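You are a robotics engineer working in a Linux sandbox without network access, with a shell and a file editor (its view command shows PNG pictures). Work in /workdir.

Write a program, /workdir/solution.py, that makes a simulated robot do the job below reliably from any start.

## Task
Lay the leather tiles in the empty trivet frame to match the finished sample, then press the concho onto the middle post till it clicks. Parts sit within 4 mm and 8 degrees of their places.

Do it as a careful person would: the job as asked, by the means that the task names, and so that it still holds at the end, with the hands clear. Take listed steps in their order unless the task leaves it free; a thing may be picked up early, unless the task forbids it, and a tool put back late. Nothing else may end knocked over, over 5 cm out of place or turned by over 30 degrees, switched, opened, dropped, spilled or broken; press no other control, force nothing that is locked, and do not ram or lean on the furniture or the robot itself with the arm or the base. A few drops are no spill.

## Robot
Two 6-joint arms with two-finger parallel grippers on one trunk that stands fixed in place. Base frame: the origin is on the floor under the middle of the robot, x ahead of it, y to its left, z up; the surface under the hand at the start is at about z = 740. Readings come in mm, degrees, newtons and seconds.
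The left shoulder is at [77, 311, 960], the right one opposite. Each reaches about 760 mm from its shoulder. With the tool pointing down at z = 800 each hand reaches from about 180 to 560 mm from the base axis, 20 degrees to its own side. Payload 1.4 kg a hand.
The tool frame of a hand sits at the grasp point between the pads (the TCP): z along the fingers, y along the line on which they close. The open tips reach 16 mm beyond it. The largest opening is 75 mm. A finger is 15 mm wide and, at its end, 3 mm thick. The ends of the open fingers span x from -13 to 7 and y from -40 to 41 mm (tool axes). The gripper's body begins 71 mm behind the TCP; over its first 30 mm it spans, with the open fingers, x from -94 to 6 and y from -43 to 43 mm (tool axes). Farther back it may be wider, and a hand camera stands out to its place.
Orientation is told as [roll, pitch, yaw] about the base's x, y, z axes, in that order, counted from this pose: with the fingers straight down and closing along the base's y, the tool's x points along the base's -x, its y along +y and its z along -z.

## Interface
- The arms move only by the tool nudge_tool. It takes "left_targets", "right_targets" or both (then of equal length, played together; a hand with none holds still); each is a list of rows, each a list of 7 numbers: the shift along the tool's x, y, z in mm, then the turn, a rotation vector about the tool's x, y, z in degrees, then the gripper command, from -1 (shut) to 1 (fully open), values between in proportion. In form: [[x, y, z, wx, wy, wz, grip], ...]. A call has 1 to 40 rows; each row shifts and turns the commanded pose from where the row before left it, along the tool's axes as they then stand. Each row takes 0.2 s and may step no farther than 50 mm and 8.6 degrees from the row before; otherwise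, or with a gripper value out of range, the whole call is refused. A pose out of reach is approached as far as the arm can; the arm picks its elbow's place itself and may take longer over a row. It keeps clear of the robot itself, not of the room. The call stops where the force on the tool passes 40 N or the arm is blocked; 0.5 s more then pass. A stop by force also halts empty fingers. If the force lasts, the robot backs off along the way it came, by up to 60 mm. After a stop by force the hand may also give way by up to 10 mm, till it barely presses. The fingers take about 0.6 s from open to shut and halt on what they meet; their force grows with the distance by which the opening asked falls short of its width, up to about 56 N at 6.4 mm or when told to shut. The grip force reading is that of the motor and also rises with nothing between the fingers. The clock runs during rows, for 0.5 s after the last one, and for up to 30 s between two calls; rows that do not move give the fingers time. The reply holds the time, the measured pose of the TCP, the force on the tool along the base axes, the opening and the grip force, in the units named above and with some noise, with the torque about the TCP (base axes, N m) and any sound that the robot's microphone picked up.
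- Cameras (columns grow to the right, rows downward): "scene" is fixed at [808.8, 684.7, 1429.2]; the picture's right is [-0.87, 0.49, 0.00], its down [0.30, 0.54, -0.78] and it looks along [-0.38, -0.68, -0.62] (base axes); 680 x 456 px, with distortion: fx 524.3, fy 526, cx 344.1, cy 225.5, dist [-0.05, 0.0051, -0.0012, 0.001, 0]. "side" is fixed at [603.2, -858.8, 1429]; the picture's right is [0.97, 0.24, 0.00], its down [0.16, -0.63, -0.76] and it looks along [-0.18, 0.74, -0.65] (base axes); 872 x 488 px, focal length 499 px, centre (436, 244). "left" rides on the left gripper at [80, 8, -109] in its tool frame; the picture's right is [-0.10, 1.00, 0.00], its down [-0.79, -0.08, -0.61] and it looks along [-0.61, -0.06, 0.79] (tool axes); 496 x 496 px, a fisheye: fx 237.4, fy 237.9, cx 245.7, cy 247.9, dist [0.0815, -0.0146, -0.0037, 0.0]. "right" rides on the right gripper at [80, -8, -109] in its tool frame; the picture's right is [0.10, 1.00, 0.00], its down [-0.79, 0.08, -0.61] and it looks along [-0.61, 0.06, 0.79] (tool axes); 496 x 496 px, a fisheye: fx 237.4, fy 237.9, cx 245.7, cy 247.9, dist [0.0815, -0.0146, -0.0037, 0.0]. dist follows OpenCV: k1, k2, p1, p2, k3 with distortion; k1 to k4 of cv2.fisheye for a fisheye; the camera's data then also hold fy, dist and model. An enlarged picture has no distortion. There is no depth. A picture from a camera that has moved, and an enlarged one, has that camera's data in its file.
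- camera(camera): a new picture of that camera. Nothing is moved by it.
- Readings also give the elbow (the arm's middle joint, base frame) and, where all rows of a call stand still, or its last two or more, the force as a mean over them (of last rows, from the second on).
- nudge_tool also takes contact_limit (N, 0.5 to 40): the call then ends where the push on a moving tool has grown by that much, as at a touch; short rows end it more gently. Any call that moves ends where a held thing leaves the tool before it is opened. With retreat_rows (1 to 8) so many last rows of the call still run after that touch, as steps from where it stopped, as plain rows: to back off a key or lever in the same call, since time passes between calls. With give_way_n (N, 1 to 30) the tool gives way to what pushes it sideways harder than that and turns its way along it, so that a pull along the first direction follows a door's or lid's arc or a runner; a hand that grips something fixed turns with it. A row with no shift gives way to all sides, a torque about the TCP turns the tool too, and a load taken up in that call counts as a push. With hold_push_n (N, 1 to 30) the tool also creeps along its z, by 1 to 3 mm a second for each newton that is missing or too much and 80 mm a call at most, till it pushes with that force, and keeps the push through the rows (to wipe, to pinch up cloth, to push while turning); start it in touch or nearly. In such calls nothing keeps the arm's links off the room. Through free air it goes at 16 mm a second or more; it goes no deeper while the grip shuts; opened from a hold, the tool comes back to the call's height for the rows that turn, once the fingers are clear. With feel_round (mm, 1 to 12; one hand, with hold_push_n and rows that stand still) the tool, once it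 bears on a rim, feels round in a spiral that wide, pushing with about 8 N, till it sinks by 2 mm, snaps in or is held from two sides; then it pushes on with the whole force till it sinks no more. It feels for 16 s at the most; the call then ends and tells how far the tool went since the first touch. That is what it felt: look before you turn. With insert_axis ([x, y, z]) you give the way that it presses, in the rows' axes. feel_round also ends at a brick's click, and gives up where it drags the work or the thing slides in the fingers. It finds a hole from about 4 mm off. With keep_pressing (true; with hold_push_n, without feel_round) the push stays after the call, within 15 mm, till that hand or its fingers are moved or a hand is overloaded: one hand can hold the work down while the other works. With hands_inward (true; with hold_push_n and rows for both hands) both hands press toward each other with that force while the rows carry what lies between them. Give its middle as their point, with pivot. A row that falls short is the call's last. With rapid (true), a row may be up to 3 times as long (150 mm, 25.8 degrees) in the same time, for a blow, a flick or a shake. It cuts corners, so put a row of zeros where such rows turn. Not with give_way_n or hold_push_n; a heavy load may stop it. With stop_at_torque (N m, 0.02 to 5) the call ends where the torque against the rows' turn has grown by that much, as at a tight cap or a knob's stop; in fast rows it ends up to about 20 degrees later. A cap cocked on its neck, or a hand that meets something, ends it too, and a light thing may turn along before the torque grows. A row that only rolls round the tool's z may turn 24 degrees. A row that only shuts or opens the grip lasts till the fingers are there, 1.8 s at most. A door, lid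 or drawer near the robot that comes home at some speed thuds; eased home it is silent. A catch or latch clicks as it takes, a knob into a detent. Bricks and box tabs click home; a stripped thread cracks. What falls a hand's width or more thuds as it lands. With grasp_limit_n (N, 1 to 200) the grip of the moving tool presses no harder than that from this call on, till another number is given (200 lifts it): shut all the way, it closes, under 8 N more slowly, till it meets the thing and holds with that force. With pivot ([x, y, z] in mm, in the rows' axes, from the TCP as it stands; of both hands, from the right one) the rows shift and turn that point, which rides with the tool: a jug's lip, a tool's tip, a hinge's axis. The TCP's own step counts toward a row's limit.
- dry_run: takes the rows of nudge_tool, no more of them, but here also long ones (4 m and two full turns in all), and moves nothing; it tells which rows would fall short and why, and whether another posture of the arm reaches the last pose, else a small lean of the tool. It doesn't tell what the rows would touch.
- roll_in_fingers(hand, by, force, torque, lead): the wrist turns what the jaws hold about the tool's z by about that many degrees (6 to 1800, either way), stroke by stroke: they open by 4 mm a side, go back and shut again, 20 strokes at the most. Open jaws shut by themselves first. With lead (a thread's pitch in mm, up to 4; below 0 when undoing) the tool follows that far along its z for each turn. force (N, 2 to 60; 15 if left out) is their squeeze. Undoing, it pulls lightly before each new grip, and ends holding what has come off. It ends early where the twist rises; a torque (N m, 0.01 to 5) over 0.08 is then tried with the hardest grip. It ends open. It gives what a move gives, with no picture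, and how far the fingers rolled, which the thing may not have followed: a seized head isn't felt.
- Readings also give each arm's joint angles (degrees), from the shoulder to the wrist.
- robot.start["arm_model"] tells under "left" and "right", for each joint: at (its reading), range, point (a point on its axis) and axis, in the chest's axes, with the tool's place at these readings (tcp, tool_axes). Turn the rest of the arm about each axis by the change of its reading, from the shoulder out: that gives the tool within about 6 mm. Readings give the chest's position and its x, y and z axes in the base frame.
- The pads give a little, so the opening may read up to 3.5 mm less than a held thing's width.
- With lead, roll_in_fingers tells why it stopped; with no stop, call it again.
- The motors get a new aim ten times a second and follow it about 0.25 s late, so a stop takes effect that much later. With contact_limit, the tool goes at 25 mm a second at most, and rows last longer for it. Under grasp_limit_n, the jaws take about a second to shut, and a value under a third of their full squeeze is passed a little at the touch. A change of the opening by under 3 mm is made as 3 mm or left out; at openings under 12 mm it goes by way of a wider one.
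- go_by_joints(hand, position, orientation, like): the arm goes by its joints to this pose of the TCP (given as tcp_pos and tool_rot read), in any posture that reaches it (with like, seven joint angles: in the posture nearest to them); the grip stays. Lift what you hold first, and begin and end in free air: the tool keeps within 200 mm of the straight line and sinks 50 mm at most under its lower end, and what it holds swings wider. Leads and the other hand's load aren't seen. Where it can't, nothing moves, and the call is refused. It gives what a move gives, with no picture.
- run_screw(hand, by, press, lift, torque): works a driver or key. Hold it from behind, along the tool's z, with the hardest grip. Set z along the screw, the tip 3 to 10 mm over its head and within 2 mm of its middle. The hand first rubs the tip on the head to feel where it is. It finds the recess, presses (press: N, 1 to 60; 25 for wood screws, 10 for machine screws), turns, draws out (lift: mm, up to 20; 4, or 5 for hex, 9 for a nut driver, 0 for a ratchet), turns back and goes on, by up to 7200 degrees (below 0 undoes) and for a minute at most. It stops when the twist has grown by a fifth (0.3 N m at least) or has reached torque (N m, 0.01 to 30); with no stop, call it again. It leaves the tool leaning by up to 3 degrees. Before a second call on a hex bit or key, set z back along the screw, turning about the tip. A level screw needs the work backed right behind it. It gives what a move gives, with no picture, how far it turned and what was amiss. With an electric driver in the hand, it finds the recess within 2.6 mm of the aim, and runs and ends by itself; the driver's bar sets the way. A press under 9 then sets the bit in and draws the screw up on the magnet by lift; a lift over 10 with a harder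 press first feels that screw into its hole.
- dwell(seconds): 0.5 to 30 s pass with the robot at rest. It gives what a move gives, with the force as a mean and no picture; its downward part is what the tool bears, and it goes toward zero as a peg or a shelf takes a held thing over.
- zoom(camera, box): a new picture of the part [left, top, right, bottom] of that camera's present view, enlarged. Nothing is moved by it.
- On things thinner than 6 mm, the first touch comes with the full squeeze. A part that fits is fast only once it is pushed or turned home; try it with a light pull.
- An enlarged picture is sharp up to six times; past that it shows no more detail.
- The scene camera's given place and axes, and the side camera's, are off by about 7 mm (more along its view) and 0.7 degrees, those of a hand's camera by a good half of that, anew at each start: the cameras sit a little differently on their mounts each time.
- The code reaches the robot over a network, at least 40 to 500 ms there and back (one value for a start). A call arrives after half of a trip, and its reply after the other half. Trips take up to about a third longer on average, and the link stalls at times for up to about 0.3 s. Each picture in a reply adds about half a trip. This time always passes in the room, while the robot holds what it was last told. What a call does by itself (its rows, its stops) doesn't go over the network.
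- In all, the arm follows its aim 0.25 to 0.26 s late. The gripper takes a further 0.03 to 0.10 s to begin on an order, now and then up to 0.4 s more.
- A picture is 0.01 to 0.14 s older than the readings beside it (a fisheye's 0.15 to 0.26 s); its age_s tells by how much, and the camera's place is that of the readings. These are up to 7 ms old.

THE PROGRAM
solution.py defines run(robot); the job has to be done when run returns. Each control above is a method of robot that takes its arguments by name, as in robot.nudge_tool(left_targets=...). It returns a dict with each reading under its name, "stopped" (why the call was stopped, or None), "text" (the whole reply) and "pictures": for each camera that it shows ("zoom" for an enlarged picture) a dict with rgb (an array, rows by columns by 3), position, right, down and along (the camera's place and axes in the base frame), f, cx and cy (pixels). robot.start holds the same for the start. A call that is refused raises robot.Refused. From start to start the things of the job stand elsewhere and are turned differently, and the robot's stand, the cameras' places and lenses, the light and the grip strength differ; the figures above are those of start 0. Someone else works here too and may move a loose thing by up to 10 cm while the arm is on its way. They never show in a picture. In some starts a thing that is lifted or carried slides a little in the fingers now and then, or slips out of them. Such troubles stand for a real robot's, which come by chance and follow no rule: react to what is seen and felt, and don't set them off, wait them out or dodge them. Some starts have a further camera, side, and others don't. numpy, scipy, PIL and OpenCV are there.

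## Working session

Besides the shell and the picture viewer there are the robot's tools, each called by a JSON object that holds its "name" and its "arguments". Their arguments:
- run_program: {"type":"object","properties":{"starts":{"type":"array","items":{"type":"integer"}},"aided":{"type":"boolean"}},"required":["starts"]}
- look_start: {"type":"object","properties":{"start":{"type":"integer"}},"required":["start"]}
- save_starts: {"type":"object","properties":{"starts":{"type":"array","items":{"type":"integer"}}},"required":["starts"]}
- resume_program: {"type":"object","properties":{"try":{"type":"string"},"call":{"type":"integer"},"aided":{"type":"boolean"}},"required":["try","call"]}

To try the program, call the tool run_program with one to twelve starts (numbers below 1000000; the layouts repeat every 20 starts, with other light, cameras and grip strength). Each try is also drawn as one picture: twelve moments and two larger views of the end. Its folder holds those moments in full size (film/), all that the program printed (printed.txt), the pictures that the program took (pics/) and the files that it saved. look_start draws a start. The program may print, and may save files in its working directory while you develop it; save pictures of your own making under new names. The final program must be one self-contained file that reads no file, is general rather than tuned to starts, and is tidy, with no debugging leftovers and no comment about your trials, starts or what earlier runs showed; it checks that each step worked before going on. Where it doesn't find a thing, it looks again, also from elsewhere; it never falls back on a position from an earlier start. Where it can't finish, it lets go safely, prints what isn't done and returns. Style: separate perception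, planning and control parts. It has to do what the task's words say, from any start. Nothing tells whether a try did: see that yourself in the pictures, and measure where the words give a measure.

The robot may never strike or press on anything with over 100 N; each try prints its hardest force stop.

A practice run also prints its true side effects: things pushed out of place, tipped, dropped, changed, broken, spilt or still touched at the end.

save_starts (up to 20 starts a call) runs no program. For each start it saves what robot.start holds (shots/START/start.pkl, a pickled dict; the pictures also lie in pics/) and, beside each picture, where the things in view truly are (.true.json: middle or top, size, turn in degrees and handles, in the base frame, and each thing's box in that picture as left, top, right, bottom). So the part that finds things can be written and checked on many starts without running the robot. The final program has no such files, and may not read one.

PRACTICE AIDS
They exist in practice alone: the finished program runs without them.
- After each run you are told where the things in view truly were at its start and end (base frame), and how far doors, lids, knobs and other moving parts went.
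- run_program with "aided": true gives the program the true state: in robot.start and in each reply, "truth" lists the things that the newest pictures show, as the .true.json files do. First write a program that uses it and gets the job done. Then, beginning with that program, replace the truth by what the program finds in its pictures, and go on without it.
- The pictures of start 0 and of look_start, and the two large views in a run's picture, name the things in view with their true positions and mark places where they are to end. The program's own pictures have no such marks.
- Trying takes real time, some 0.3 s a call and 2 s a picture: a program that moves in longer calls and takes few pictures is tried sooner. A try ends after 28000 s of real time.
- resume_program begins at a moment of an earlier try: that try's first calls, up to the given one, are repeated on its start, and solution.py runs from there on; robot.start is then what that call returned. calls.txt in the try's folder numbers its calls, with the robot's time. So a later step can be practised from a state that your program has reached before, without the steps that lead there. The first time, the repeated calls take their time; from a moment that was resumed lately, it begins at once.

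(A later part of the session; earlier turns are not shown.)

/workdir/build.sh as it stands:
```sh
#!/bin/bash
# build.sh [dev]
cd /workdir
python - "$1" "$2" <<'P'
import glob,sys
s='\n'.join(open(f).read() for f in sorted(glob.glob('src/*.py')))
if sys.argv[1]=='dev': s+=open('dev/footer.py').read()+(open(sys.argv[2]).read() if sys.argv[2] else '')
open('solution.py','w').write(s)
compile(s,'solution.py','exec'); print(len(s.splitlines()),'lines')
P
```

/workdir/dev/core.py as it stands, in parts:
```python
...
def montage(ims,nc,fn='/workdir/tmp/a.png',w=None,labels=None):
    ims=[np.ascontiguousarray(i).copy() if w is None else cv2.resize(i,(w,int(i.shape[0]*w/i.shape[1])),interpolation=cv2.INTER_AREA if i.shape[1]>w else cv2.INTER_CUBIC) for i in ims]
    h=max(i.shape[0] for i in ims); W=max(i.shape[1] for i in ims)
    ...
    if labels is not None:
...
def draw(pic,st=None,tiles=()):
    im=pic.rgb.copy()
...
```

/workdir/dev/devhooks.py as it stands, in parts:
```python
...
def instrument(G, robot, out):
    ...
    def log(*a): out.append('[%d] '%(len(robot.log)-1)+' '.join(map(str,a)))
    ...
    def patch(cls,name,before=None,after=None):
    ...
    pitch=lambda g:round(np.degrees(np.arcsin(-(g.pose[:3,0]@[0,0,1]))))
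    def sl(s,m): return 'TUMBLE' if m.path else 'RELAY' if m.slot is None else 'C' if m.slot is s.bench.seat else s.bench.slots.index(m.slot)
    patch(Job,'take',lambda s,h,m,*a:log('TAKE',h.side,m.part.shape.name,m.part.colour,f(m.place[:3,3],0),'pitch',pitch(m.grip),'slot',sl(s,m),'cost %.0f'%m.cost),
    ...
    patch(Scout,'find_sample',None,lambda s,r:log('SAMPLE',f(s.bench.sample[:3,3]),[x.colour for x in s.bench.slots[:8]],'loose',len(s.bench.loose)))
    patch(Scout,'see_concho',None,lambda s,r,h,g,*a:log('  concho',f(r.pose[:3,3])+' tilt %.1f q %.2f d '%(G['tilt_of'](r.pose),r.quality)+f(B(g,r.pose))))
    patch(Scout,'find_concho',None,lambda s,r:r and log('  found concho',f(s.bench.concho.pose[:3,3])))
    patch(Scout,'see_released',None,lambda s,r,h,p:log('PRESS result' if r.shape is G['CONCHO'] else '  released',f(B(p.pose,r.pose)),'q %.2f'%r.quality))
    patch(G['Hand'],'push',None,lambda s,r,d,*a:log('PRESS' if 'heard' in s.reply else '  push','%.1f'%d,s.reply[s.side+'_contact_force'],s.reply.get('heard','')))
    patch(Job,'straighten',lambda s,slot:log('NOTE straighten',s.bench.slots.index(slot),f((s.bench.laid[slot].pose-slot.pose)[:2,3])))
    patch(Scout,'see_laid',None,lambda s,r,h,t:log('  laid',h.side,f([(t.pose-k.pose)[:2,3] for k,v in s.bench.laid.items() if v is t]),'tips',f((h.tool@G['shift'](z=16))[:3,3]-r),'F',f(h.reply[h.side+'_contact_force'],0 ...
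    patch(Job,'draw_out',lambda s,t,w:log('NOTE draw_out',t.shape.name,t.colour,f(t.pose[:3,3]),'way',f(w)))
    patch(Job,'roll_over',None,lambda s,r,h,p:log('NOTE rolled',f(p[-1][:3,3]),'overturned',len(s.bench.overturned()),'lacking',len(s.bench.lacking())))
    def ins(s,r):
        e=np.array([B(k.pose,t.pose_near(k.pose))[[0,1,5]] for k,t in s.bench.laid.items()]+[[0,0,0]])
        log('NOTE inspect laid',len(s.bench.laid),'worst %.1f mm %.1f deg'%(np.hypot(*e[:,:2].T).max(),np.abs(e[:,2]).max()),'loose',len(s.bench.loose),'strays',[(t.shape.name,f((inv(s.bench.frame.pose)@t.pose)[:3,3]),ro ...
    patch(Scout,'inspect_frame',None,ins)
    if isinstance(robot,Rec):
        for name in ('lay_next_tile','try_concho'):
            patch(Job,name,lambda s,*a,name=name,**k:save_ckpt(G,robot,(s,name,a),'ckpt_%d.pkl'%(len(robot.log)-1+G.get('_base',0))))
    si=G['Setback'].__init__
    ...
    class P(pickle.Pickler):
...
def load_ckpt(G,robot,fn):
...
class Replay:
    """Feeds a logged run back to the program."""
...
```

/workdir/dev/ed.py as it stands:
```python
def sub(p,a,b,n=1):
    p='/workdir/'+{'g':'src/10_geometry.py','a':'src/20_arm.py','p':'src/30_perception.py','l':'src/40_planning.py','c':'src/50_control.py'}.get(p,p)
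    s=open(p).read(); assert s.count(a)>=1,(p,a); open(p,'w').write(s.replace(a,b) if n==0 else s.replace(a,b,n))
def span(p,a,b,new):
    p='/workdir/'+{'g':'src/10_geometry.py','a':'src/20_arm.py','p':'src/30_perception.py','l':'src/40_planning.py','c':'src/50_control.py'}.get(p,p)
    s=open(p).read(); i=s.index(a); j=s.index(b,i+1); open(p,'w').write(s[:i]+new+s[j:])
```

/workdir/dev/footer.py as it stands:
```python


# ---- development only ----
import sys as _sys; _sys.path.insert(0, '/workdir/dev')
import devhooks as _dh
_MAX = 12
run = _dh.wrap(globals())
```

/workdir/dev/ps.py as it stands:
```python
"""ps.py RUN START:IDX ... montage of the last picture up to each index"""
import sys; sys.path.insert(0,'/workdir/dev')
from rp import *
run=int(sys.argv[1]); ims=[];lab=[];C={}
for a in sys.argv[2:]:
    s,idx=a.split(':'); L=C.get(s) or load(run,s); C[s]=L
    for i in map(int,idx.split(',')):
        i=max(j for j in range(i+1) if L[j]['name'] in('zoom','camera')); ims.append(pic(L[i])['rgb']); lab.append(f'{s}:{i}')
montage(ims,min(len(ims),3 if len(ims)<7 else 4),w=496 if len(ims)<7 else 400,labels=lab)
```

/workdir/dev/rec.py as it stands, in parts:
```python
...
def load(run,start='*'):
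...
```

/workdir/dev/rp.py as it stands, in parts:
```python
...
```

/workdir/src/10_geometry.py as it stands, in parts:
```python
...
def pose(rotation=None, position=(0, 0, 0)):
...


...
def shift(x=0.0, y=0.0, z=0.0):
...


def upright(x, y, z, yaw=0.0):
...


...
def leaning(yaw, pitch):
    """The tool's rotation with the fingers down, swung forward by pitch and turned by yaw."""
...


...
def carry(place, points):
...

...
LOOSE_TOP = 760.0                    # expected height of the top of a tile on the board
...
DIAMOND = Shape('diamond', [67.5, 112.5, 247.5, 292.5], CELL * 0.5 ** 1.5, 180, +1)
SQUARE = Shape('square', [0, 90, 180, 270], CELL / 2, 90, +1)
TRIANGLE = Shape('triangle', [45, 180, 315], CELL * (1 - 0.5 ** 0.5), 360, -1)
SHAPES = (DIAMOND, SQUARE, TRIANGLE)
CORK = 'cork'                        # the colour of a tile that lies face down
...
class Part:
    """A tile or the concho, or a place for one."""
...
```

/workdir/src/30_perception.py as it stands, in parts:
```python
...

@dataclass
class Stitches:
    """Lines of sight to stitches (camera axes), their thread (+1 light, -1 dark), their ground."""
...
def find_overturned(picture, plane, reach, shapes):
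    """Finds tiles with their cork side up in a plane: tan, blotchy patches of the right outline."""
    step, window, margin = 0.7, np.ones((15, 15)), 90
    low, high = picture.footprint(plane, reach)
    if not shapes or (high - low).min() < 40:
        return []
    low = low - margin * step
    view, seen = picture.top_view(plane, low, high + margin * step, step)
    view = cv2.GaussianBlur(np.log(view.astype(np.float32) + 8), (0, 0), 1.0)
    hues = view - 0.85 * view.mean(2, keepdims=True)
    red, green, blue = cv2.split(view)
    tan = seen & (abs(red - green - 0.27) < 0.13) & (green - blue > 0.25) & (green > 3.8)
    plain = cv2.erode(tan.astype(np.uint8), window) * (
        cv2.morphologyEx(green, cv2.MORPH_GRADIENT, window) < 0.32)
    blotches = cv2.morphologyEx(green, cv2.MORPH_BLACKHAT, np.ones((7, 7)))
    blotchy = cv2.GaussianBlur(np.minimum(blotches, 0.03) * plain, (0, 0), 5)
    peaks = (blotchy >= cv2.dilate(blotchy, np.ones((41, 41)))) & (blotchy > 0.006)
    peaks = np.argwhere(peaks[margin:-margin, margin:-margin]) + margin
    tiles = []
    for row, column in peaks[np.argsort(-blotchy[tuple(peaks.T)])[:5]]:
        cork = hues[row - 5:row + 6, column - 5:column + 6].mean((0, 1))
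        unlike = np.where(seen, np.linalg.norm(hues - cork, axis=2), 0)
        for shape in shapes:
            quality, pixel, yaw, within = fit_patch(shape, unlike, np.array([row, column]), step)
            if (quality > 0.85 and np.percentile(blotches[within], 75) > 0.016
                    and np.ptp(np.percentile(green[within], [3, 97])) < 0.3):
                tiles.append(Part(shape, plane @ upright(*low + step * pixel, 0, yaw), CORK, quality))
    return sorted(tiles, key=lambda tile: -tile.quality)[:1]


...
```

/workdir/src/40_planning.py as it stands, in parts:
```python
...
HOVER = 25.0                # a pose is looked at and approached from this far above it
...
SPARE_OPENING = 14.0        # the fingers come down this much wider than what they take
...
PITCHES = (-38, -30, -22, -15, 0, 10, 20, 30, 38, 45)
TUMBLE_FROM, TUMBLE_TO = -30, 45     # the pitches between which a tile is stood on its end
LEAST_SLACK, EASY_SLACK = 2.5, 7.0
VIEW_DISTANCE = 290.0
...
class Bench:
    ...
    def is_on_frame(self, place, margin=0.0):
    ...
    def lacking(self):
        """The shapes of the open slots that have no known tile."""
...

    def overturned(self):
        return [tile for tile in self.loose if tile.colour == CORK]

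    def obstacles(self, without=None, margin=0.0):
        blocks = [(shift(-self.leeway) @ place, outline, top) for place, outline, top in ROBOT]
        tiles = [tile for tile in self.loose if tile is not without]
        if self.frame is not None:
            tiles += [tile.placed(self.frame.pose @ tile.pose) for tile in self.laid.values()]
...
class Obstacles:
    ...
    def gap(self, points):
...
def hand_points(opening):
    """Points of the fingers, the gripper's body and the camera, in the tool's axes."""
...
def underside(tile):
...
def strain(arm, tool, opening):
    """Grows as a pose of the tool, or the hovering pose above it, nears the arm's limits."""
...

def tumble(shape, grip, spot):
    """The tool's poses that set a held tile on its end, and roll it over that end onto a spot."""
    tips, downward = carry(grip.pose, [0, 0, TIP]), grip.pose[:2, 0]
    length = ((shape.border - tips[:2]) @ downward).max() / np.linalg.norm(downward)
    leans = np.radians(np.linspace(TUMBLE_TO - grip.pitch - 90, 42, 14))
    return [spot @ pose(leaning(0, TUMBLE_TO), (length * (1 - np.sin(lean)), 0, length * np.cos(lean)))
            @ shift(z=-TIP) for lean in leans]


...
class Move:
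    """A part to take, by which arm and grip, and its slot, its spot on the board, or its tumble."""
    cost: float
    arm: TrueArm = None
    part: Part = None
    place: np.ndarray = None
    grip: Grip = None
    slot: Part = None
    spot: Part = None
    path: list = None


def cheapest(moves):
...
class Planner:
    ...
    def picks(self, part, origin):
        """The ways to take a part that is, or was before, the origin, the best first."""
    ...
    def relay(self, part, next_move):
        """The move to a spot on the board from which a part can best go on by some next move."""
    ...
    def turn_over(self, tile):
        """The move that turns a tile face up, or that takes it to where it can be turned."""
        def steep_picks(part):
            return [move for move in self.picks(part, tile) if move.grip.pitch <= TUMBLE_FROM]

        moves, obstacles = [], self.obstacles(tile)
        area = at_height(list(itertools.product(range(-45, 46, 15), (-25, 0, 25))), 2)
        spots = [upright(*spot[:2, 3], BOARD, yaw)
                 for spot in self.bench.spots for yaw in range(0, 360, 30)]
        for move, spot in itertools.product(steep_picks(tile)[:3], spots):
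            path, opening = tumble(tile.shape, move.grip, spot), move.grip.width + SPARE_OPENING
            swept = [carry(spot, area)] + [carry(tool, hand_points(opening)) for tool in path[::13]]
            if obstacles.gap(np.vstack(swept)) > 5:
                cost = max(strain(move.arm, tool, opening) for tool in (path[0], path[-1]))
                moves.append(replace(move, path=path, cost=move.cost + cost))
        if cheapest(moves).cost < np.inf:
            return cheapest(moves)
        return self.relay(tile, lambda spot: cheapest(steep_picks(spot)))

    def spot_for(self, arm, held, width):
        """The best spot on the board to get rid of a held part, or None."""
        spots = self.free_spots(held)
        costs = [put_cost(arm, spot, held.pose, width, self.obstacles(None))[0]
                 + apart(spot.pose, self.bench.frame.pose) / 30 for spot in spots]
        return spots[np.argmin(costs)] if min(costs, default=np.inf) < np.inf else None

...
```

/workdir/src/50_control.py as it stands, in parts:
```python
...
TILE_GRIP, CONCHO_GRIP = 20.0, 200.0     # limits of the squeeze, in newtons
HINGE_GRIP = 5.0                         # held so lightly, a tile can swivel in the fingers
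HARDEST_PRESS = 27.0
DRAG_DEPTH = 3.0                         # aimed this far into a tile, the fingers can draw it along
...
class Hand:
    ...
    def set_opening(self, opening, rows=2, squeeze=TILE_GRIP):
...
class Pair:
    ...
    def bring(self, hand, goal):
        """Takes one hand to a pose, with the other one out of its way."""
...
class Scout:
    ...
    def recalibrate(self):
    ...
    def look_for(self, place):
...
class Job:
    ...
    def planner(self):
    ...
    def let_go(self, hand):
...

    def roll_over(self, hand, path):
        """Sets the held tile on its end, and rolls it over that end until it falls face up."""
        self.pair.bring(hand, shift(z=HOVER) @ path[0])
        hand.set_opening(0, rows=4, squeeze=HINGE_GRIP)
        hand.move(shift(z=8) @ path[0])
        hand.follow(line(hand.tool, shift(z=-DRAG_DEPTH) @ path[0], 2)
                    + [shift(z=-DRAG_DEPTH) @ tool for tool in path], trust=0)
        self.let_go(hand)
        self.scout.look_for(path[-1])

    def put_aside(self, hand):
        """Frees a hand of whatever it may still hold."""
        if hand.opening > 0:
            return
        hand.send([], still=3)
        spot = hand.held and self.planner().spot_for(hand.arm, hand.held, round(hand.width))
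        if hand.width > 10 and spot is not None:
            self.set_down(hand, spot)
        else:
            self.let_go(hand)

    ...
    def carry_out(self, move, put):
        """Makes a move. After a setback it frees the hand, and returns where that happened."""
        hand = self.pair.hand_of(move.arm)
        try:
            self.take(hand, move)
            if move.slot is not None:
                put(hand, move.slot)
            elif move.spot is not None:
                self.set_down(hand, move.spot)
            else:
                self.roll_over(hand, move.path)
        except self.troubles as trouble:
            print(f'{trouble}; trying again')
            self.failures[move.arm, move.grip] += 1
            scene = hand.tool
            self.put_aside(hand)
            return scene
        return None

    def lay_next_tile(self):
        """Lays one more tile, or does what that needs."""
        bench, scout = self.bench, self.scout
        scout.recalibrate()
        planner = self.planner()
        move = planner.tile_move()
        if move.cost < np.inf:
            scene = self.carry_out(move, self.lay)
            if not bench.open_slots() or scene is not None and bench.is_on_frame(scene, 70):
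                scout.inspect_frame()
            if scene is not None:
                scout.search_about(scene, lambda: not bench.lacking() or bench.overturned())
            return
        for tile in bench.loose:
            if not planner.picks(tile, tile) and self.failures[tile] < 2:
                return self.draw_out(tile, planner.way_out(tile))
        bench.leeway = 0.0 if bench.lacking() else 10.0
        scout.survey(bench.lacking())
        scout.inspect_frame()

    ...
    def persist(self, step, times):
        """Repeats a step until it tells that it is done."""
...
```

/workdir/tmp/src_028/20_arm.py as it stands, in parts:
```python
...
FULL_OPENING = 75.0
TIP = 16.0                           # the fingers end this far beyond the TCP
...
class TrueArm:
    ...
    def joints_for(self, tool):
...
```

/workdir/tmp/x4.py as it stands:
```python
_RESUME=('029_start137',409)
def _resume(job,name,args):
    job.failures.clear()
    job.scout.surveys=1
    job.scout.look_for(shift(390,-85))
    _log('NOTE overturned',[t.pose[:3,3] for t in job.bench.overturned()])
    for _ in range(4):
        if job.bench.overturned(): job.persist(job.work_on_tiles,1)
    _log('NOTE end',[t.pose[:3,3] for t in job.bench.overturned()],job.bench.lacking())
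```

```bash
cd /workdir && cat runs/031_start137/trace.txt | cut -c1-170; python - <<'E'
import sys; sys.path.insert(0,'/workdir/dev')
from rp import *
L=load(31,137)
for i,l in enumerate(L):
    t=[t for t in l['r'].get('truth',[]) if 'diamond' in t['name'] and t['centre'][1]<-30 and t['centre'][0]<560]
    print(i,l['name'],l['r'].get('heard',''),[(x['centre'],x['tilt']) for x in t])
E
```

```text
[3] NOTE overturned [array([377.57139609, -89.37161675, 760.        ])]
[3] TAKE right diamond cork 378 -89 760 pitch -30 slot TUMBLE cost 20
[6]   tile 377.4 -89.5 760.0 tilt 0.0 q 1.00 d -0.2 -0.2 0.0 0.0 0.0 -0.0 tips -1.0 3.2 22.1
[8]   tile 377.8 -89.8 760.0 tilt 0.0 q 1.00 d 0.5 -0.2 0.0 0.0 0.0 -0.0 tips -1.6 0.9 7.8
[10]   tile 376.9 -89.9 760.0 tilt 0.0 q 1.00 d -0.9 -0.2 0.0 0.0 0.0 -0.0 tips 1.1 1.0 -2.0
[11]   held w 30.1 of 30.6 F 15.9
[15]   pinch 2.0
[20] NOTE rolled 458.4 -144.7 786.2 overturned 1 lacking 1
[20] TAKE right diamond cork 501 -130 760 pitch -30 slot TUMBLE cost 19
[23] SETBACK the diamond has moved
[26] TAKE right diamond cork 501 -127 760 pitch -30 slot TUMBLE cost 25
[29] SETBACK the diamond has moved
[34] TAKE right diamond cork 501 -129 760 pitch -38 slot TUMBLE cost 27
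[37] SETBACK the diamond has moved
[40] NOTE end [array([ 501.17544887, -128.70197232,  760.        ])] {<<run_path>.Shape object at 0x7fc621f086e0>}
0 start  [([390.0, -85.0, 754.0], 180)]
1 nudge_tool  [([390.0, -85.0, 754.0], 180)]
2 nudge_tool  [([390.0, -85.0, 754.0], 180)]
3 zoom  [([390.0, -85.0, 754.0], 180)]
4 nudge_tool  [([390.0, -85.0, 754.0], 180)]
5 nudge_tool  [([390.0, -85.0, 754.0], 180)]
6 zoom  [([390.0, -85.0, 754.0], 180)]
7 nudge_tool  [([390.0, -85.0, 754.0], 180)]
8 zoom  [([390.0, -85.0, 754.0], 180)]
9 nudge_tool  [([390.0, -85.0, 754.0], 180)]
10 zoom  [([390.0, -85.0, 754.0], 180)]
11 nudge_tool  [([390.0, -85.0, 755.0], 180)]
12 nudge_tool  [([514.0, -141.0, 805.0], 106)]
13 nudge_tool  [([514.0, -141.0, 805.0], 106)]
14 nudge_tool  [([513.0, -141.0, 790.0], 106)]
15 nudge_tool  [([497.0, -141.0, 784.0], 109)]
16 nudge_tool  [([512.0, -125.0, 754.0], 180)]
17 nudge_tool  [([512.0, -125.0, 754.0], 180)]
18 nudge_tool  [([512.0, -125.0, 754.0], 180)]
19 nudge_tool  [([512.0, -125.0, 754.0], 180)]
20 zoom  [([512.0, -125.0, 754.0], 180)]
21 nudge_tool  [([512.0, -125.0, 754.0], 180)]
22 nudge_tool  [([512.0, -125.0, 754.0], 180)]
23 zoom  [([512.0, -125.0, 754.0], 180)]
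24 nudge_tool  [([512.0, -125.0, 754.0], 180)]
25 nudge_tool  [([512.0, -125.0, 754.0], 180)]
26 zoom  [([512.0, -125.0, 754.0], 180)]
27 nudge_tool  [([512.0, -125.0, 754.0], 180)]
28 nudge_tool  [([512.0, -125.0, 754.0], 180)]
29 zoom  [([512.0, -125.0, 754.0], 180)]
30 nudge_tool  [([512.0, -125.0, 754.0], 180)]
31 nudge_tool  [([512.0, -125.0, 754.0], 180)]
32 zoom  [([512.0, -125.0, 754.0], 180)]
33 nudge_tool  [([512.0, -125.0, 754.0], 180)]
34 zoom  [([512.0, -125.0, 754.0], 180)]
35 nudge_tool  [([512.0, -125.0, 754.0], 180)]
36 nudge_tool  [([512.0, -125.0, 754.0], 180)]
37 zoom  [([512.0, -125.0, 754.0], 180)]
38 nudge_tool  [([512.0, -125.0, 754.0], 180)]
39 nudge_tool  [([512.0, -125.0, 754.0], 180)]
40 zoom  [([512.0, -125.0, 754.0], 180)]
```

View /workdir/runs/031_start137/film.png

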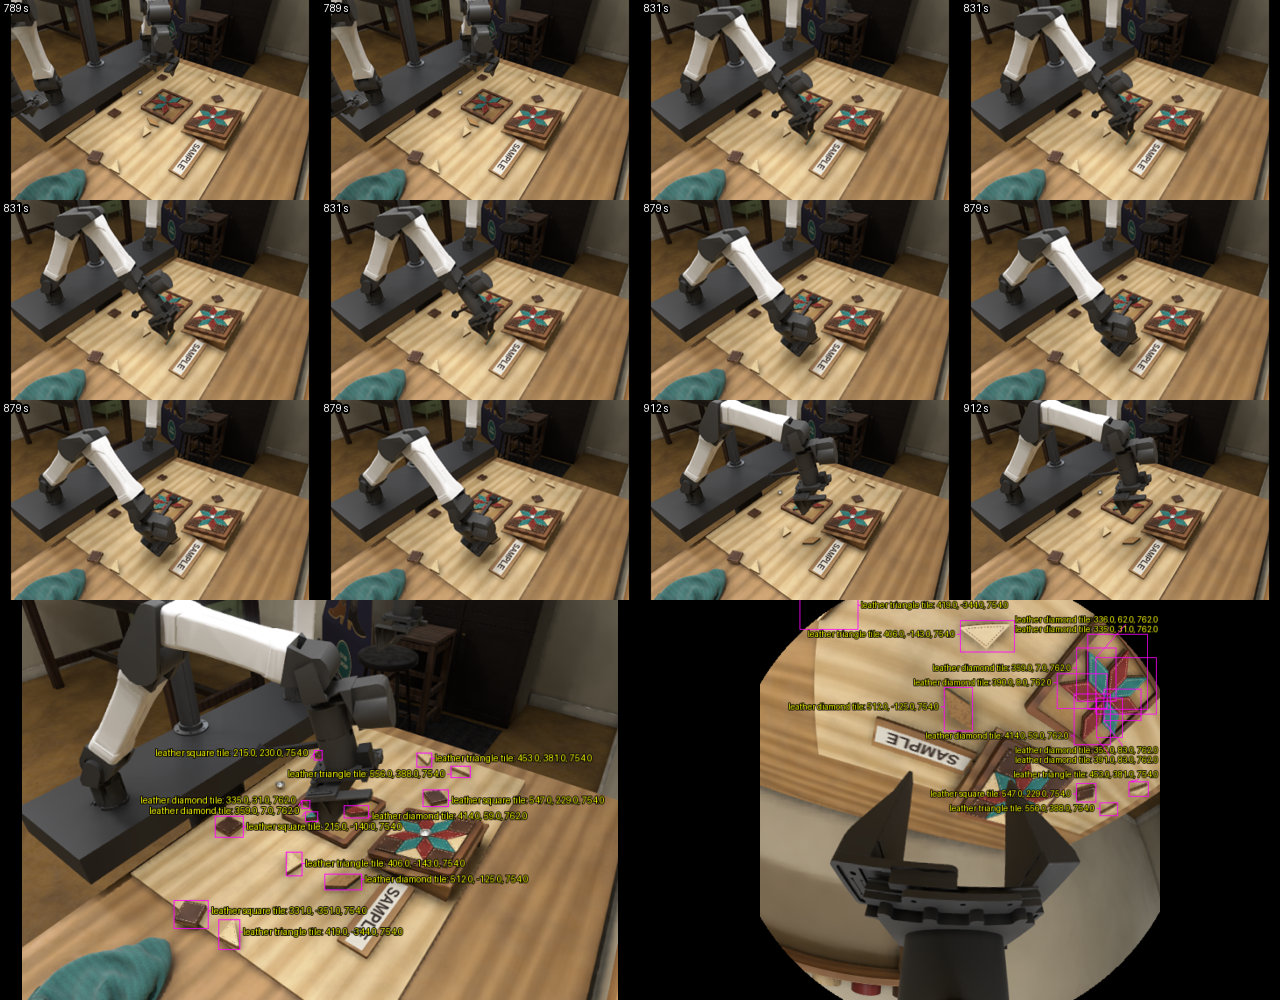

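```bash
cd /workdir && python - <<'E'
import sys; sys.path.insert(0,'/workdir/dev')
from rp import *
L=load(31,137)
for i in range(10,18):
    r=L[i]['r']; print(i,{k:v for k,v in L[i]['kw'].items() if 'targets' not in k},len(L[i]['kw'].get('right_targets',[])),r.get('right_tcp_pos'),r.get('right_tool_rot'),r.get('right_contact_force'),r.get('right_gripper_width'),r.get('right_finger_force'))
print(L[13]['r']['text'][:600])
E
python dev/ps.py 31 137:6,10,20,23,29,37
```

```text
10 {'camera': 'right', 'box': [135, 112, 359, 336]} 0 None None None None None
11 {'grasp_limit_n': 20.0} 6 [395.0, -88.4, 771.4] [3.7, 30.6, -32.0] [1.6, 0.1, 0.5] 30.1 15.9
12 {} 37 [502.2, -138.2, 820.3] [1.1, -45.5, 1.7] [0.8, -0.2, 0.4] 30.1 16.1
13 {'grasp_limit_n': 5.0} 4 [502.1, -138.2, 820.0] [1.1, -45.4, 1.7] [-0.5, -0.1, -0.2] 30.4 7.1
14 {} 5 [501.0, -138.4, 805.3] [0.7, -45.5, 2.0] [0.9, -0.1, -0.2] 30.4 7.1
15 {} 21 [482.7, -137.1, 797.2] [1.1, -49.3, 1.3] [1.0, 0.0, 5.2] 30.4 6.9
16 {'grasp_limit_n': 20.0} 2 [471.5, -140.3, 788.2] [0.5, -46.4, 2.2] [0.0, -0.1, 0.7] 37.5 0.1
17 {} 6 [471.8, -141.7, 813.8] [0.5, -46.3, 2.1] [-0.3, -0.3, -1.5] 37.5 0.1
clock: 829.4
left_tcp_pos: [232.5, 507.8, 1002.8]
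left_tool_rot: [4.0, -0.8, -0.7]
left_contact_force: [0.1, 1.1, -0.2]
left_mean force: [0.23, 0.09, 0.08]
left_ft_torque: [0.01, 0.02, 0.02]
left_gripper_width: 75.0
left_finger_force: 0.1
left_joint angles: [-42.4, 3.1, 0.0, 96.3, 77.3, 92.3, -43.2]
left_elbow: [85.0, 322.9, 1224.0]
right_tcp_pos: [502.1, -138.2, 820.0]
right_tool_rot: [1.1, -45.4, 1.7]
right_contact_force: [-0.5, -0.1, -0.2]
right_mean force: [-0.27, -0.33, 0.36]
right_ft_torque: [-0.02, -0.01, -0.04]
right_gripper_width: 30.4
right_finger_force: 7.1
right_joint angles: [23.7
```

View /workdir/tmp/a.png

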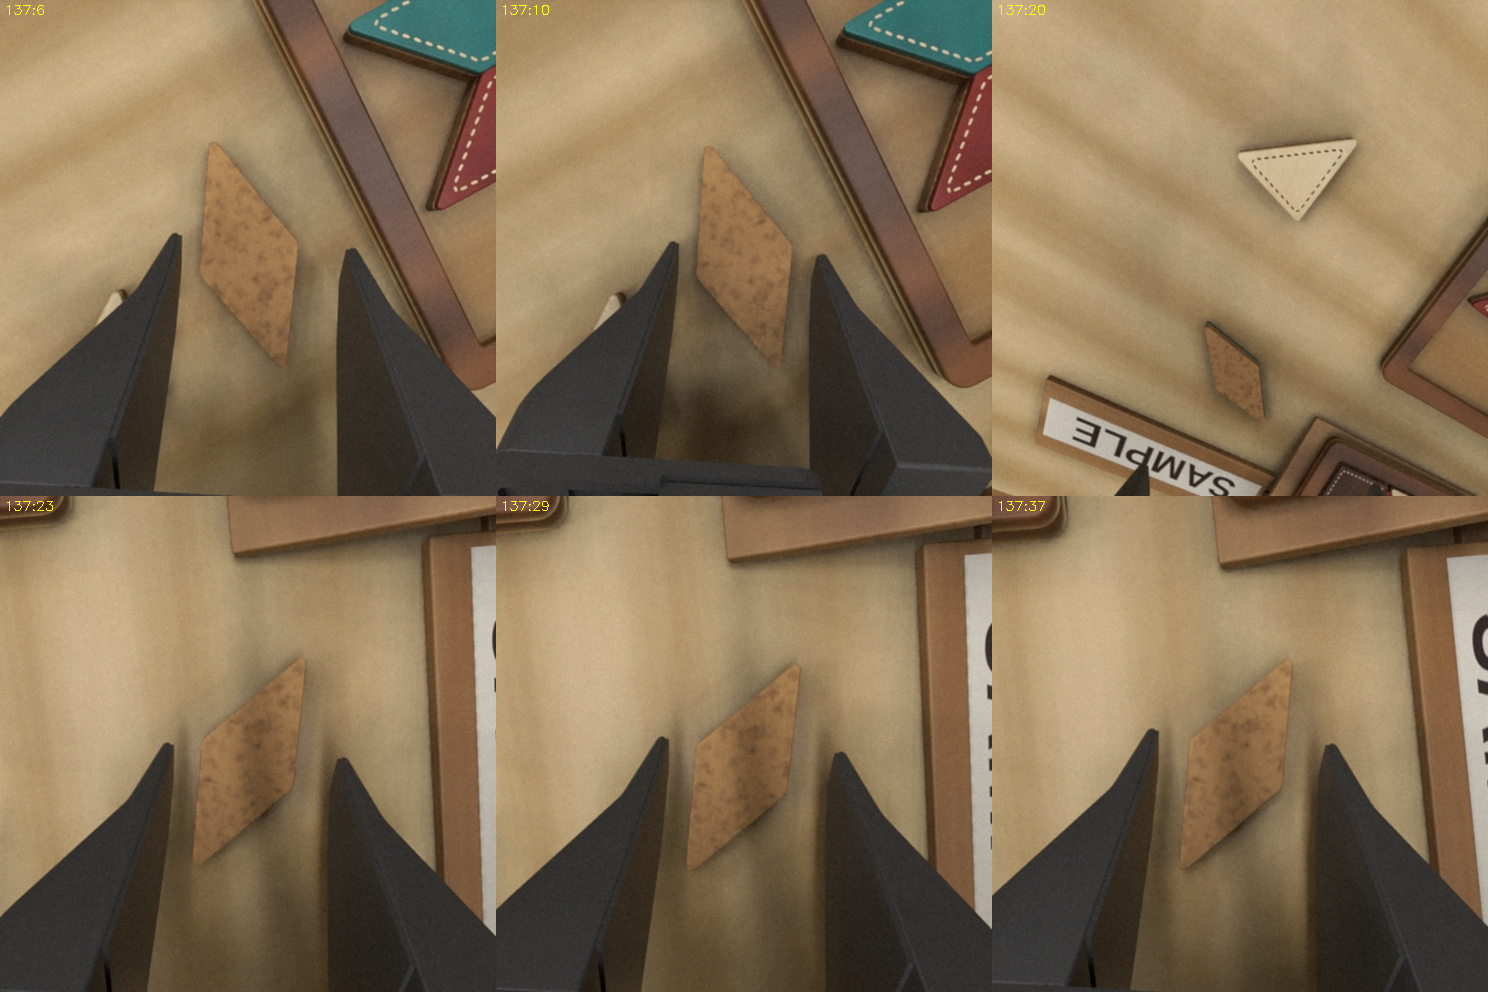

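```bash
cd /workdir && python - <<'E'
import sys; sys.path.insert(0,'dev')
from ed import *
sub('l',"TUMBLE_FROM, TUMBLE_TO = -30, 45     # the pitches between which a tile is stood on its end\n",
"TUMBLE = 112.0              # swung this far, a tile that lay face down falls over face up\n")
span('l',"def tumble(shape","@dataclass\nclass Move",'''def tumble(grip, spot):
    """The tool's pose, as low as the hand can get, from which a held tile tips over onto a spot."""
    side = np.sign(grip.pitch)
    tool = pose(leaning(0, grip.pitch - side * TUMBLE), (-20 * side, 0, 0)) @ shift(z=-TIP)
    return spot @ shift(z=-carry(tool, hand_points(grip.width))[:, 2].min()) @ tool


''')
sub('l',"    path: list = None\n","    tumble: np.ndarray = None\n")
span('l',"        def steep_picks(part):","    def spot_for",'''        def steep_picks(part):
            return [move for move in self.picks(part, tile) if abs(move.grip.pitch) > 35]

        moves, obstacles = [], self.obstacles(tile)
        spots = [upright(*spot[:2, 3], LOOSE_TOP, yaw) for spot in self.bench.spots
                 for yaw in range(0, 360, 30) if obstacles.gap(carry(spot, [[0, 0, -9]])) > 45]
        for move, spot in itertools.product(steep_picks(tile)[:6], spots):
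            tool, opening = tumble(move.grip, spot), move.grip.width + SPARE_OPENING
            if obstacles.gap(carry(tool, hand_points(opening))) > 8:
                cost = strain(move.arm, tool, opening) + tool[2, 3] - LOOSE_TOP
                moves.append(replace(move, tumble=tool, cost=move.cost + cost))
        if cheapest(moves).cost < np.inf:
            return cheapest(moves)
        return self.relay(tile, lambda spot: cheapest(steep_picks(spot)))

''')
span('c',"    def roll_over","    def put_aside",'''    def tip_over(self, hand, tool):
        """Swings the held tile past upright, and lets it fall over face up."""
        self.pair.bring(hand, shift(z=HOVER) @ tool)
        hand.move(tool)
        self.let_go(hand)
        self.scout.look_for(tool)

''')
sub('c',"self.roll_over(hand, move.path)","self.tip_over(hand, move.tumble)")
sub('c',"HINGE_GRIP = 5.0                         # held so lightly, a tile can swivel in the fingers\n","")
sub('p',"[3, 97])) < 0.3)","[3, 97])) < 0.45)")
sub('dev/devhooks.py',"'TUMBLE' if m.path else","'TUMBLE' if getattr(m,'tumble',None) is not None else")
sub('dev/devhooks.py',"""patch(Job,'roll_over',None,lambda s,r,h,p:log('NOTE rolled',f(p[-1][:3,3])""","""patch(Job,'tip_over',None,lambda s,r,h,p:log('NOTE rolled',f(p[:3,3]),f(h.arm.joints_for(p),0)""")
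E
cat > tmp/k11.py <<'E'
import sys; sys.path.insert(0,'/workdir/dev')
from rp import *
L=load(31,137); job=devhooks.load_ckpt(core.__dict__,devhooks.Replay(L),'runs/029_start137/ckpt_409.pkl')[0]
a=job.pair.arms[0].ideal; print(a.low,a.high)
b=job.bench
o=core.fit_patch
def fp(shape,unlike,c,step):
    r=o(shape,unlike,c,step); fr=sys._getframe(1).f_locals
    if r[0]>0.8: print(c,'%.2f'%r[0],r[1],np.percentile(fr['blotches'][r[3]],75),np.ptp(np.percentile(fr['green'][r[3]],[3,97])))
    return r
core.fit_patch=fp
for i in (23,29,37): print(len(find_overturned(P(L,i,job),shift(501,-130,760),45,{DIAMOND})))
rng=np.random.default_rng(0)
for k in range(14):
    sh=SHAPES[k%3]
    while True:
        t=Part(sh,upright(rng.uniform(240,560),rng.uniform(-350,350),760,rng.uniform(0,360)),CORK)
        if b.obstacles().gap(underside(t))>15 and not b.is_on_frame(t.pose,30): break
    b.loose.append(t); t0=time.time(); m=job.planner().turn_over(t); b.loose.remove(t)
    print(sh.name,t.pose[:2,3].round(),'%.0f'%m.cost,m.grip and m.grip.pitch,'relay' if m.spot else '',m.tumble is not None and (carry(m.tumble,[0,0,TIP]).round(),m.arm.joints_for(m.tumble).round()),'%.1fs'%(time.time()-t0))
E
python tmp/k11.py
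```

```text
[-148.  -88.   17.  -88.    2. -118.] [173. 118. 175.  88. 178. 118.]
[162 151] 1.00 [154 149] 0.026652813 0.3816576480865477
1
[162 150] 1.00 [154 150] 0.024029851 0.3654256486892704
1
[160 164] 1.00 [156 152] 0.033016562 0.3956478023529053
1
diamond [ 514. -326.] 93 45  (array([ 239., -249.,  813.]), array([-36.,  49., 129.,  54.,  40.,  27.])) 0.2s
square [296. 254.] 94 45  (array([398., 206., 813.]), array([-15.,  55., 102.,  51.,  29.,  55.])) 0.1s
triangle [395. 273.] 98 38  (array([398., 206., 826.]), array([-16.,  60.,  98.,  62.,  24.,  45.])) 0.1s
diamond [ 430. -113.] 100 38  (array([398., 206., 826.]), array([-16.,  60.,  98.,  62.,  24.,  45.])) 0.2s
square [ 525. -191.] 94 45  (array([ 239., -249.,  813.]), array([-36.,  49., 129.,  54.,  40.,  27.])) 0.1s
triangle [317. 264.] 94 45  (array([398., 206., 813.]), array([-15.,  55., 102.,  51.,  29.,  55.])) 0.1s
diamond [ 348. -245.] 97 45  (array([ 239., -249.,  813.]), array([-36.,  49., 129.,  54.,  40.,  27.])) 0.1s
square [ 495. -189.] 93 45  (array([ 239., -249.,  813.]), array([-36.,  49., 129.,  54.,  40.,  27.])) 0.1s
triangle [ 369. -211.] 96 45  (array([ 239., -249.,  813.]), array([-36.,  49., 129.,  54.,  40.,  27.])) 0.2s
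diamond [304. 309.] 94 45  (array([398., 206., 813.]), array([-15.,  55., 102.,  51.,  29.,  55.])) 0.1s
square [381. 318.] 95 45  (array([398., 206., 813.]), array([-15.,  55., 102.,  51.,  29.,  55.])) 0.1s
triangle [373. 164.] 102 38  (array([398., 206., 826.]), array([-16.,  60.,  98.,  62.,  24.,  45.])) 0.2s
diamond [ 538. -270.] 94 45  (array([ 239., -249.,  813.]), array([-36.,  49., 129.,  54.,  40.,  27.])) 0.3s
square [537. 328.] 95 45  (array([398., 206., 813.]), array([-15.,  55., 102.,  51.,  29.,  55.])) 0.1s
```

```bash
cd /workdir && ./build.sh dev tmp/x4.py && cat > dev/tt.py <<'E'
"""tt.py RUN START: tilted tiles call by call"""
import sys; sys.path.insert(0,'/workdir/dev')
from rp import *
L=load(int(sys.argv[1]),sys.argv[2]); last=None
for i,l in enumerate(L):
    t=[(x['name'].split()[1],x['centre'],x['tilt']) for x in l['r'].get('truth',[]) if 'tile' in x['name'] and x.get('tilt',0)>20 and x['centre'][2]<900]
    if t!=last or l['r'].get('heard'): print(i,l['name'],l['r'].get('heard',''),t[:3])
    last=t
E
```

```text
2157 lines
```

{"name": "resume_program", "arguments": {"try": "029_start137", "call": 409, "aided": true}}

```text
start 137: the program ran to its end; ended at 894 s after 36 calls; force stops 0; side effects: none; picture: runs/032_start137/film.png
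truly, at the start (base frame, mm): leather diamond tile middle [312.0, 284.0, 754.0], turned -20.0 degrees; leather diamond tile middle [526.0, -280.0, 754.0], turned 179.0 degrees; leather diamond tile middle [385.0, -255.0, 754.0], turned -84.0 degrees; leather diamond tile middle [347.0, 418.0, 754.0], turned -125.0 degrees; leather diamond tile middle [229.0, 347.0, 754.0], turned 94.0 degrees; leather diamond tile middle [470.0, -140.0, 754.0], turned -83.0 degrees; leather diamond tile middle [409.0, 229.0, 754.0], turned 140.0 degrees; leather diamond tile middle [254.0, -266.0, 754.0], turned -173.0 degrees; leather triangle tile middle [453.0, 381.0, 754.0], turned -122.0 degrees; leather triangle tile middle [556.0, 388.0, 754.0], turned -97.0 degrees; leather triangle tile middle [406.0, -143.0, 754.0], turned -147.0 degrees; leather triangle tile middle [419.0, -344.0, 754.0], turned 52.0 degrees; leather square tile middle [547.0, 229.0, 754.0], turned 8.0 degrees; leather square tile middle [215.0, 230.0, 754.0], turned -46.0 degrees; leather square tile middle [215.0, -140.0, 754.0], turned -45.0 degrees; leather square tile middle [331.0, -351.0, 754.0], turned -114.0 degrees
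truly, at the end (base frame, mm): leather diamond tile middle [359.0, 83.0, 762.0], turned -67.0 degrees; leather diamond tile middle [359.0, 7.0, 762.0], turned -112.0 degrees; leather diamond tile middle [390.0, 8.0, 762.0], turned -68.0 degrees; leather diamond tile middle [391.0, 83.0, 762.0], turned -113.0 degrees; leather diamond tile middle [335.0, 31.0, 762.0], turned -158.0 degrees; leather diamond tile middle [385.0, 216.0, 764.0], turned -30.0 degrees; leather diamond tile middle [414.0, 59.0, 762.0], turned -157.0 degrees; leather diamond tile middle [336.0, 62.0, 762.0], turned 157.0 degrees; leather triangle tile middle [453.0, 380.0, 754.0], turned -122.0 degrees; leather triangle tile middle [556.0, 388.0, 754.0], turned -98.0 degrees; leather triangle tile middle [406.0, -143.0, 754.0], turned -147.0 degrees; leather triangle tile middle [419.0, -344.0, 754.0], turned 52.0 degrees; leather square tile middle [547.0, 229.0, 754.0], turned 8.0 degrees; leather square tile middle [215.0, 230.0, 754.0], turned -46.0 degrees; leather square tile middle [215.0, -140.0, 754.0], turned -45.0 degrees; leather square tile middle [331.0, -351.0, 754.0], turned -114.0 degrees
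calls 37 real 43 s
```

```bash
cd /workdir && cat runs/032_start137/trace.txt | cut -c1-170; python dev/tt.py 32 137
```

```text
[3] NOTE overturned [array([377.00532315, -89.08276345, 760.        ])]
[3] TAKE right diamond cork 377 -89 760 pitch 38 slot TUMBLE cost 98
[6]   tile 378.5 -88.2 760.0 tilt 0.0 q 1.00 d 1.2 1.2 -0.0 0.0 0.0 -0.0 tips -3.4 2.1 23.2
[8] SETBACK the diamond has moved
[11]   frame 363.9 42.1 768.7 d -0.6 0.2 0.2 0.2 0.1 -0.1 [136  95 132 128] 231
[11] NOTE inspect laid 7 worst 2.3 mm 0.6 deg loose 8 strays []
[15] TAKE left diamond cork 379 -89 760 pitch 38 slot TUMBLE cost 98
[19]   tile 384.4 -87.8 760.0 tilt 0.0 q 1.00 d 5.4 2.6 0.0 -0.0 0.0 -0.0 tips -5.1 0.5 23.0
[21]   tile 381.7 -86.0 760.0 tilt 0.0 q 1.00 d -3.0 1.2 0.0 -0.0 -0.0 -0.0 tips 4.7 -2.1 9.0
[23]   tile 383.5 -86.6 760.0 tilt 0.0 q 1.00 d 1.9 -0.2 0.0 -0.0 0.0 -0.0 tips -0.2 0.8 6.4
[25]   tile 382.6 -86.6 760.0 tilt 0.0 q 1.00 d -0.9 -0.2 0.0 -0.0 -0.0 -0.0 tips 1.4 0.0 -0.9
[27]   tile 382.4 -86.8 760.0 tilt 0.0 q 1.00 d -0.2 -0.2 0.0 -0.0 0.0 -0.0 tips 0.6 -0.2 -1.1
[28]   held w 30.1 of 30.6 F 16.2
[31]   pinch 1.1
[36] NOTE rolled 397.5 221.3 830.8 -16 60 98 62 24 45 overturned 0 lacking 1
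[36] NOTE end [] {<<run_path>.Shape object at 0x7fee8c1946e0>}
0 start  [('diamond', [390.0, -85.0, 754.0], 180)]
28 nudge_tool  [('diamond', [390.0, -85.0, 755.0], 180)]
29 nudge_tool  []
30 nudge_tool  [('diamond', [405.0, 208.0, 852.0], 71)]
31 nudge_tool  [('diamond', [410.0, 208.0, 825.0], 70)]
32 nudge_tool  [('diamond', [408.0, 209.0, 783.0], 73)]
33 nudge_tool  [('diamond', [385.0, 216.0, 764.0], 90)]
```

```bash
cd /workdir && cat > tmp/k12.py <<'E'
import sys; sys.path.insert(0,'/workdir/dev')
from rp import *
L=load(32,137); job=devhooks.load_ckpt(core.__dict__,devhooks.Replay(L),'runs/029_start137/ckpt_409.pkl')[0]
o=core.fit_patch
def fp(shape,unlike,c,step):
    r=o(shape,unlike,c,step); fr=sys._getframe(1).f_locals
    print(c,'%.2f'%r[0],r[1],np.percentile(fr['blotches'][r[3]],75),np.ptp(np.percentile(fr['green'][r[3]],[3,97])))
    return r
core.fit_patch=fp
ims=[]
for i in (6,8,19,21,27,36):
    print(i); p=P(L,i,job); ims.append(draw(p,tiles=find_overturned(p,shift(380,-88,760),45,{DIAMOND})))
montage(ims,3,w=450)
E
python tmp/k12.py
```

```text
6
[140 152] 0.99 [150 152] 0.025327325 0.4887354516983038
[193 176] 0.61 [191 148] 0.014903784 0.48372253417968736
[192 104] 0.61 [190 120] 0.010650754 0.41721845149993886
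8
[144 151] 0.96 [150 151] 0.033664107 0.4662385869026191
[186 173] 0.59 [190 189] 0.0074248314 1.0706328773498535
19
[149 153] 0.97 [157 157] 0.041490793 0.375945477485657
[121 115] 0.54 [133 111] 0.013675809 0.7558945035934448
21
[151 155] 0.98 [157 157] 0.03909731 0.24742309570312493
27
[148 154] 0.95 [156 156] 0.05001372 0.28757811784744236
[129 114] 0.57 [155 106] 0.015421152 1.358363256454468
36
```

View /workdir/tmp/a.png

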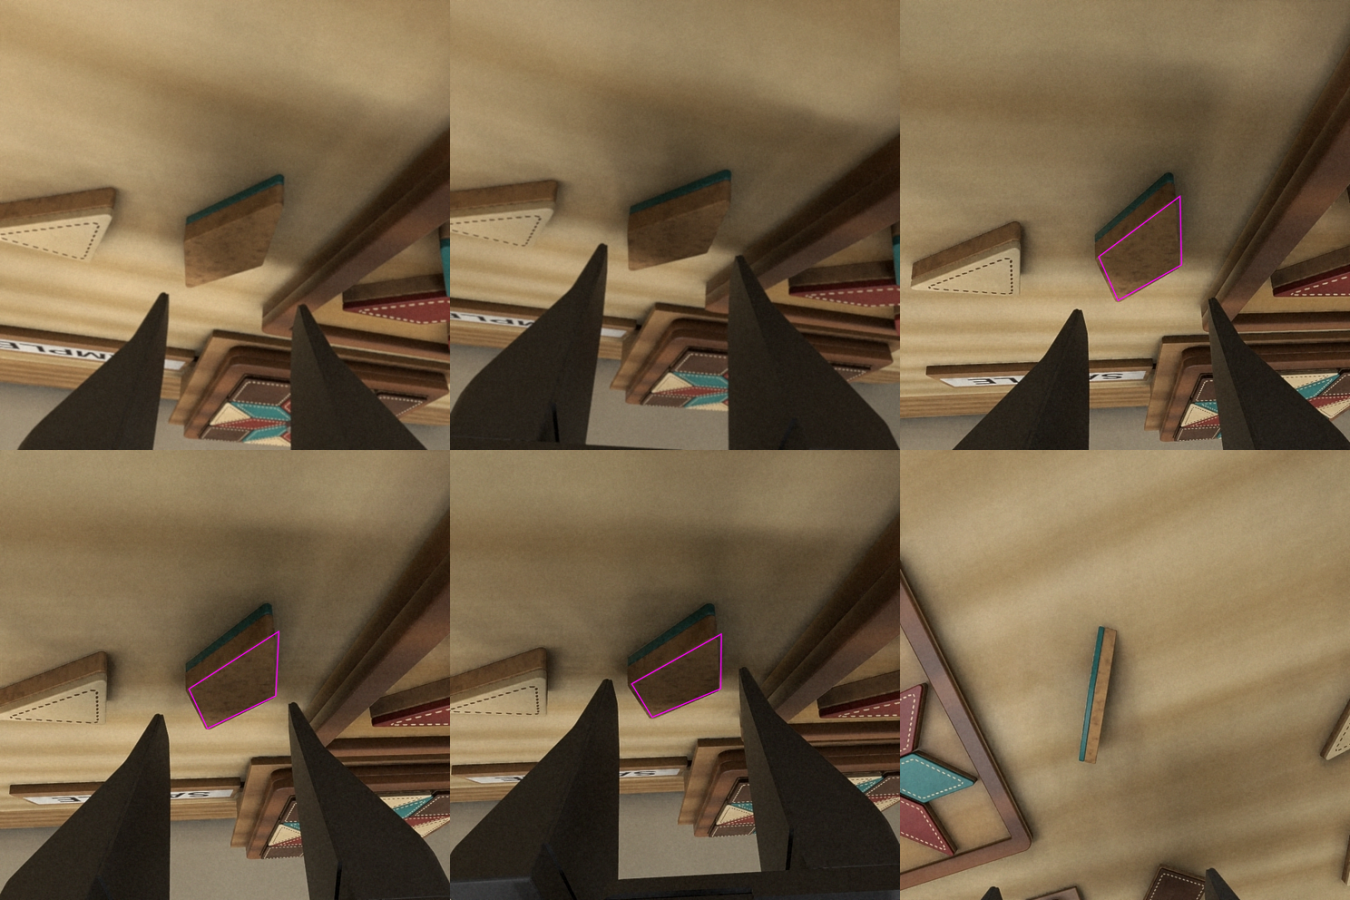

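```bash
cd /workdir && python - <<'E'
import sys; sys.path.insert(0,'dev')
from ed import *
span('c',"    def tip_over","    def put_aside",'''    def tip_over(self, hand, tool):
        """Swings the held tile past upright, and lets it fall over face up."""
        self.pair.bring(hand, shift(z=HOVER) @ tool)
        hand.move(tool)
        hand.held = None
        hand.set_opening(FULL_OPENING, rows=4)
        hand.move(tool @ shift(z=-HOVER))
        self.scout.look_for(tool)

''')
sub('l',"TUMBLE = 112.0","TUMBLE = 116.0")
sub('l',"""            tool, opening = tumble(move.grip, spot), move.grip.width + SPARE_OPENING
            if obstacles.gap(carry(tool, hand_points(opening))) > 8:
                cost = strain(move.arm, tool, opening) + tool[2, 3] - LOOSE_TOP
""","""            tool = tumble(move.grip, spot)
            if obstacles.gap(carry(tool, hand_points(FULL_OPENING))) > 8:
                cost = strain(move.arm, tool, FULL_OPENING) + tool[2, 3] - LOOSE_TOP
""")
sub('p',"[3, 97])) < 0.45)","[3, 97])) < 0.6)")
sub('l',"""    def overturned(self):
        return [tile for tile in self.loose if tile.colour == CORK]
""","""    def overturned(self):
        return [tile for tile in self.loose if tile.colour == CORK and tile.shape in self.lacking()]

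    def forget_phantoms(self):
        \"\"\"Drops what was taken for an overturned tile, if no such tile is lacking.\"\"\"
        self.loose = [tile for tile in self.loose if tile.colour != CORK] + self.overturned()
""")
sub('c',"""        scout.recalibrate()
        planner = self.planner()
""","""        bench.forget_phantoms()
        scout.recalibrate()
        planner = self.planner()
""")
E
cat > tmp/x4.py <<'E'
_RESUME=('029_start137',409)
_MAX=30
def _resume(job,name,args):
    b=job.bench
    job.failures.clear()
    job.scout.surveys=1
    job.scout.look_for(shift(390,-85))
    def back():
        for _ in range(4):
            if b.overturned(): job.persist(job.work_on_tiles,1)
        _log('NOTE end',len(b.overturned()),[s.name for s in b.lacking()])
    back()
    for shape in (DIAMOND,SQUARE,TRIANGLE,DIAMOND,SQUARE,TRIANGLE):
        T=[t for t in b.loose if t.shape is shape and t.colour!=CORK]
        if not T: continue
        m=cheapest(job.planner().turn_over(t) for t in T)
        _log('NOTE flip down',shape.name)
        if m.cost<np.inf: job.carry_out(m,None); back()
E
./build.sh dev tmp/x4.py
```

```text
2173 lines
```

{"name": "resume_program", "arguments": {"try": "029_start137", "call": 409, "aided": true}}

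```text
start 137: the program ran to its end; ended at 1380 s after 208 calls; force stops 0; side effects: none; picture: runs/033_start137/film.png
truly, at the start (base frame, mm): leather diamond tile middle [312.0, 284.0, 754.0], turned -20.0 degrees; leather diamond tile middle [526.0, -280.0, 754.0], turned 179.0 degrees; leather diamond tile middle [385.0, -255.0, 754.0], turned -84.0 degrees; leather diamond tile middle [347.0, 418.0, 754.0], turned -125.0 degrees; leather diamond tile middle [229.0, 347.0, 754.0], turned 94.0 degrees; leather diamond tile middle [470.0, -140.0, 754.0], turned -83.0 degrees; leather diamond tile middle [409.0, 229.0, 754.0], turned 140.0 degrees; leather diamond tile middle [254.0, -266.0, 754.0], turned -173.0 degrees; leather triangle tile middle [453.0, 381.0, 754.0], turned -122.0 degrees; leather triangle tile middle [556.0, 388.0, 754.0], turned -97.0 degrees; leather triangle tile middle [406.0, -143.0, 754.0], turned -147.0 degrees; leather triangle tile middle [419.0, -344.0, 754.0], turned 52.0 degrees; leather square tile middle [547.0, 229.0, 754.0], turned 8.0 degrees; leather square tile middle [215.0, 230.0, 754.0], turned -46.0 degrees; leather square tile middle [215.0, -140.0, 754.0], turned -45.0 degrees; leather square tile middle [331.0, -351.0, 754.0], turned -114.0 degrees
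truly, at the end (base frame, mm): leather diamond tile middle [359.0, 83.0, 762.0], turned -67.0 degrees; leather diamond tile middle [359.0, 7.0, 762.0], turned -112.0 degrees; leather diamond tile middle [390.0, 8.0, 762.0], turned -68.0 degrees; leather diamond tile middle [391.0, 83.0, 762.0], turned -113.0 degrees; leather diamond tile middle [335.0, 31.0, 762.0], turned -158.0 degrees; leather diamond tile middle [289.0, 292.0, 754.0], turned 79.0 degrees; leather diamond tile middle [414.0, 59.0, 762.0], turned -157.0 degrees; leather diamond tile middle [336.0, 62.0, 762.0], turned 157.0 degrees; leather triangle tile middle [310.0, 331.0, 759.0], turned 150.0 degrees; leather triangle tile middle [444.0, 228.0, 760.0], turned 156.0 degrees; leather triangle tile middle [406.0, -143.0, 754.0], turned -147.0 degrees; leather triangle tile middle [419.0, -344.0, 754.0], turned 52.0 degrees; leather square tile middle [408.0, 228.0, 754.0], turned -135.0 degrees; leather square tile middle [215.0, 230.0, 754.0], turned -46.0 degrees; leather square tile middle [215.0, -140.0, 754.0], turned -45.0 degrees; leather square tile middle [326.0, -376.0, 751.0], turned 23.0 degrees
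calls 209 real 295 s
```

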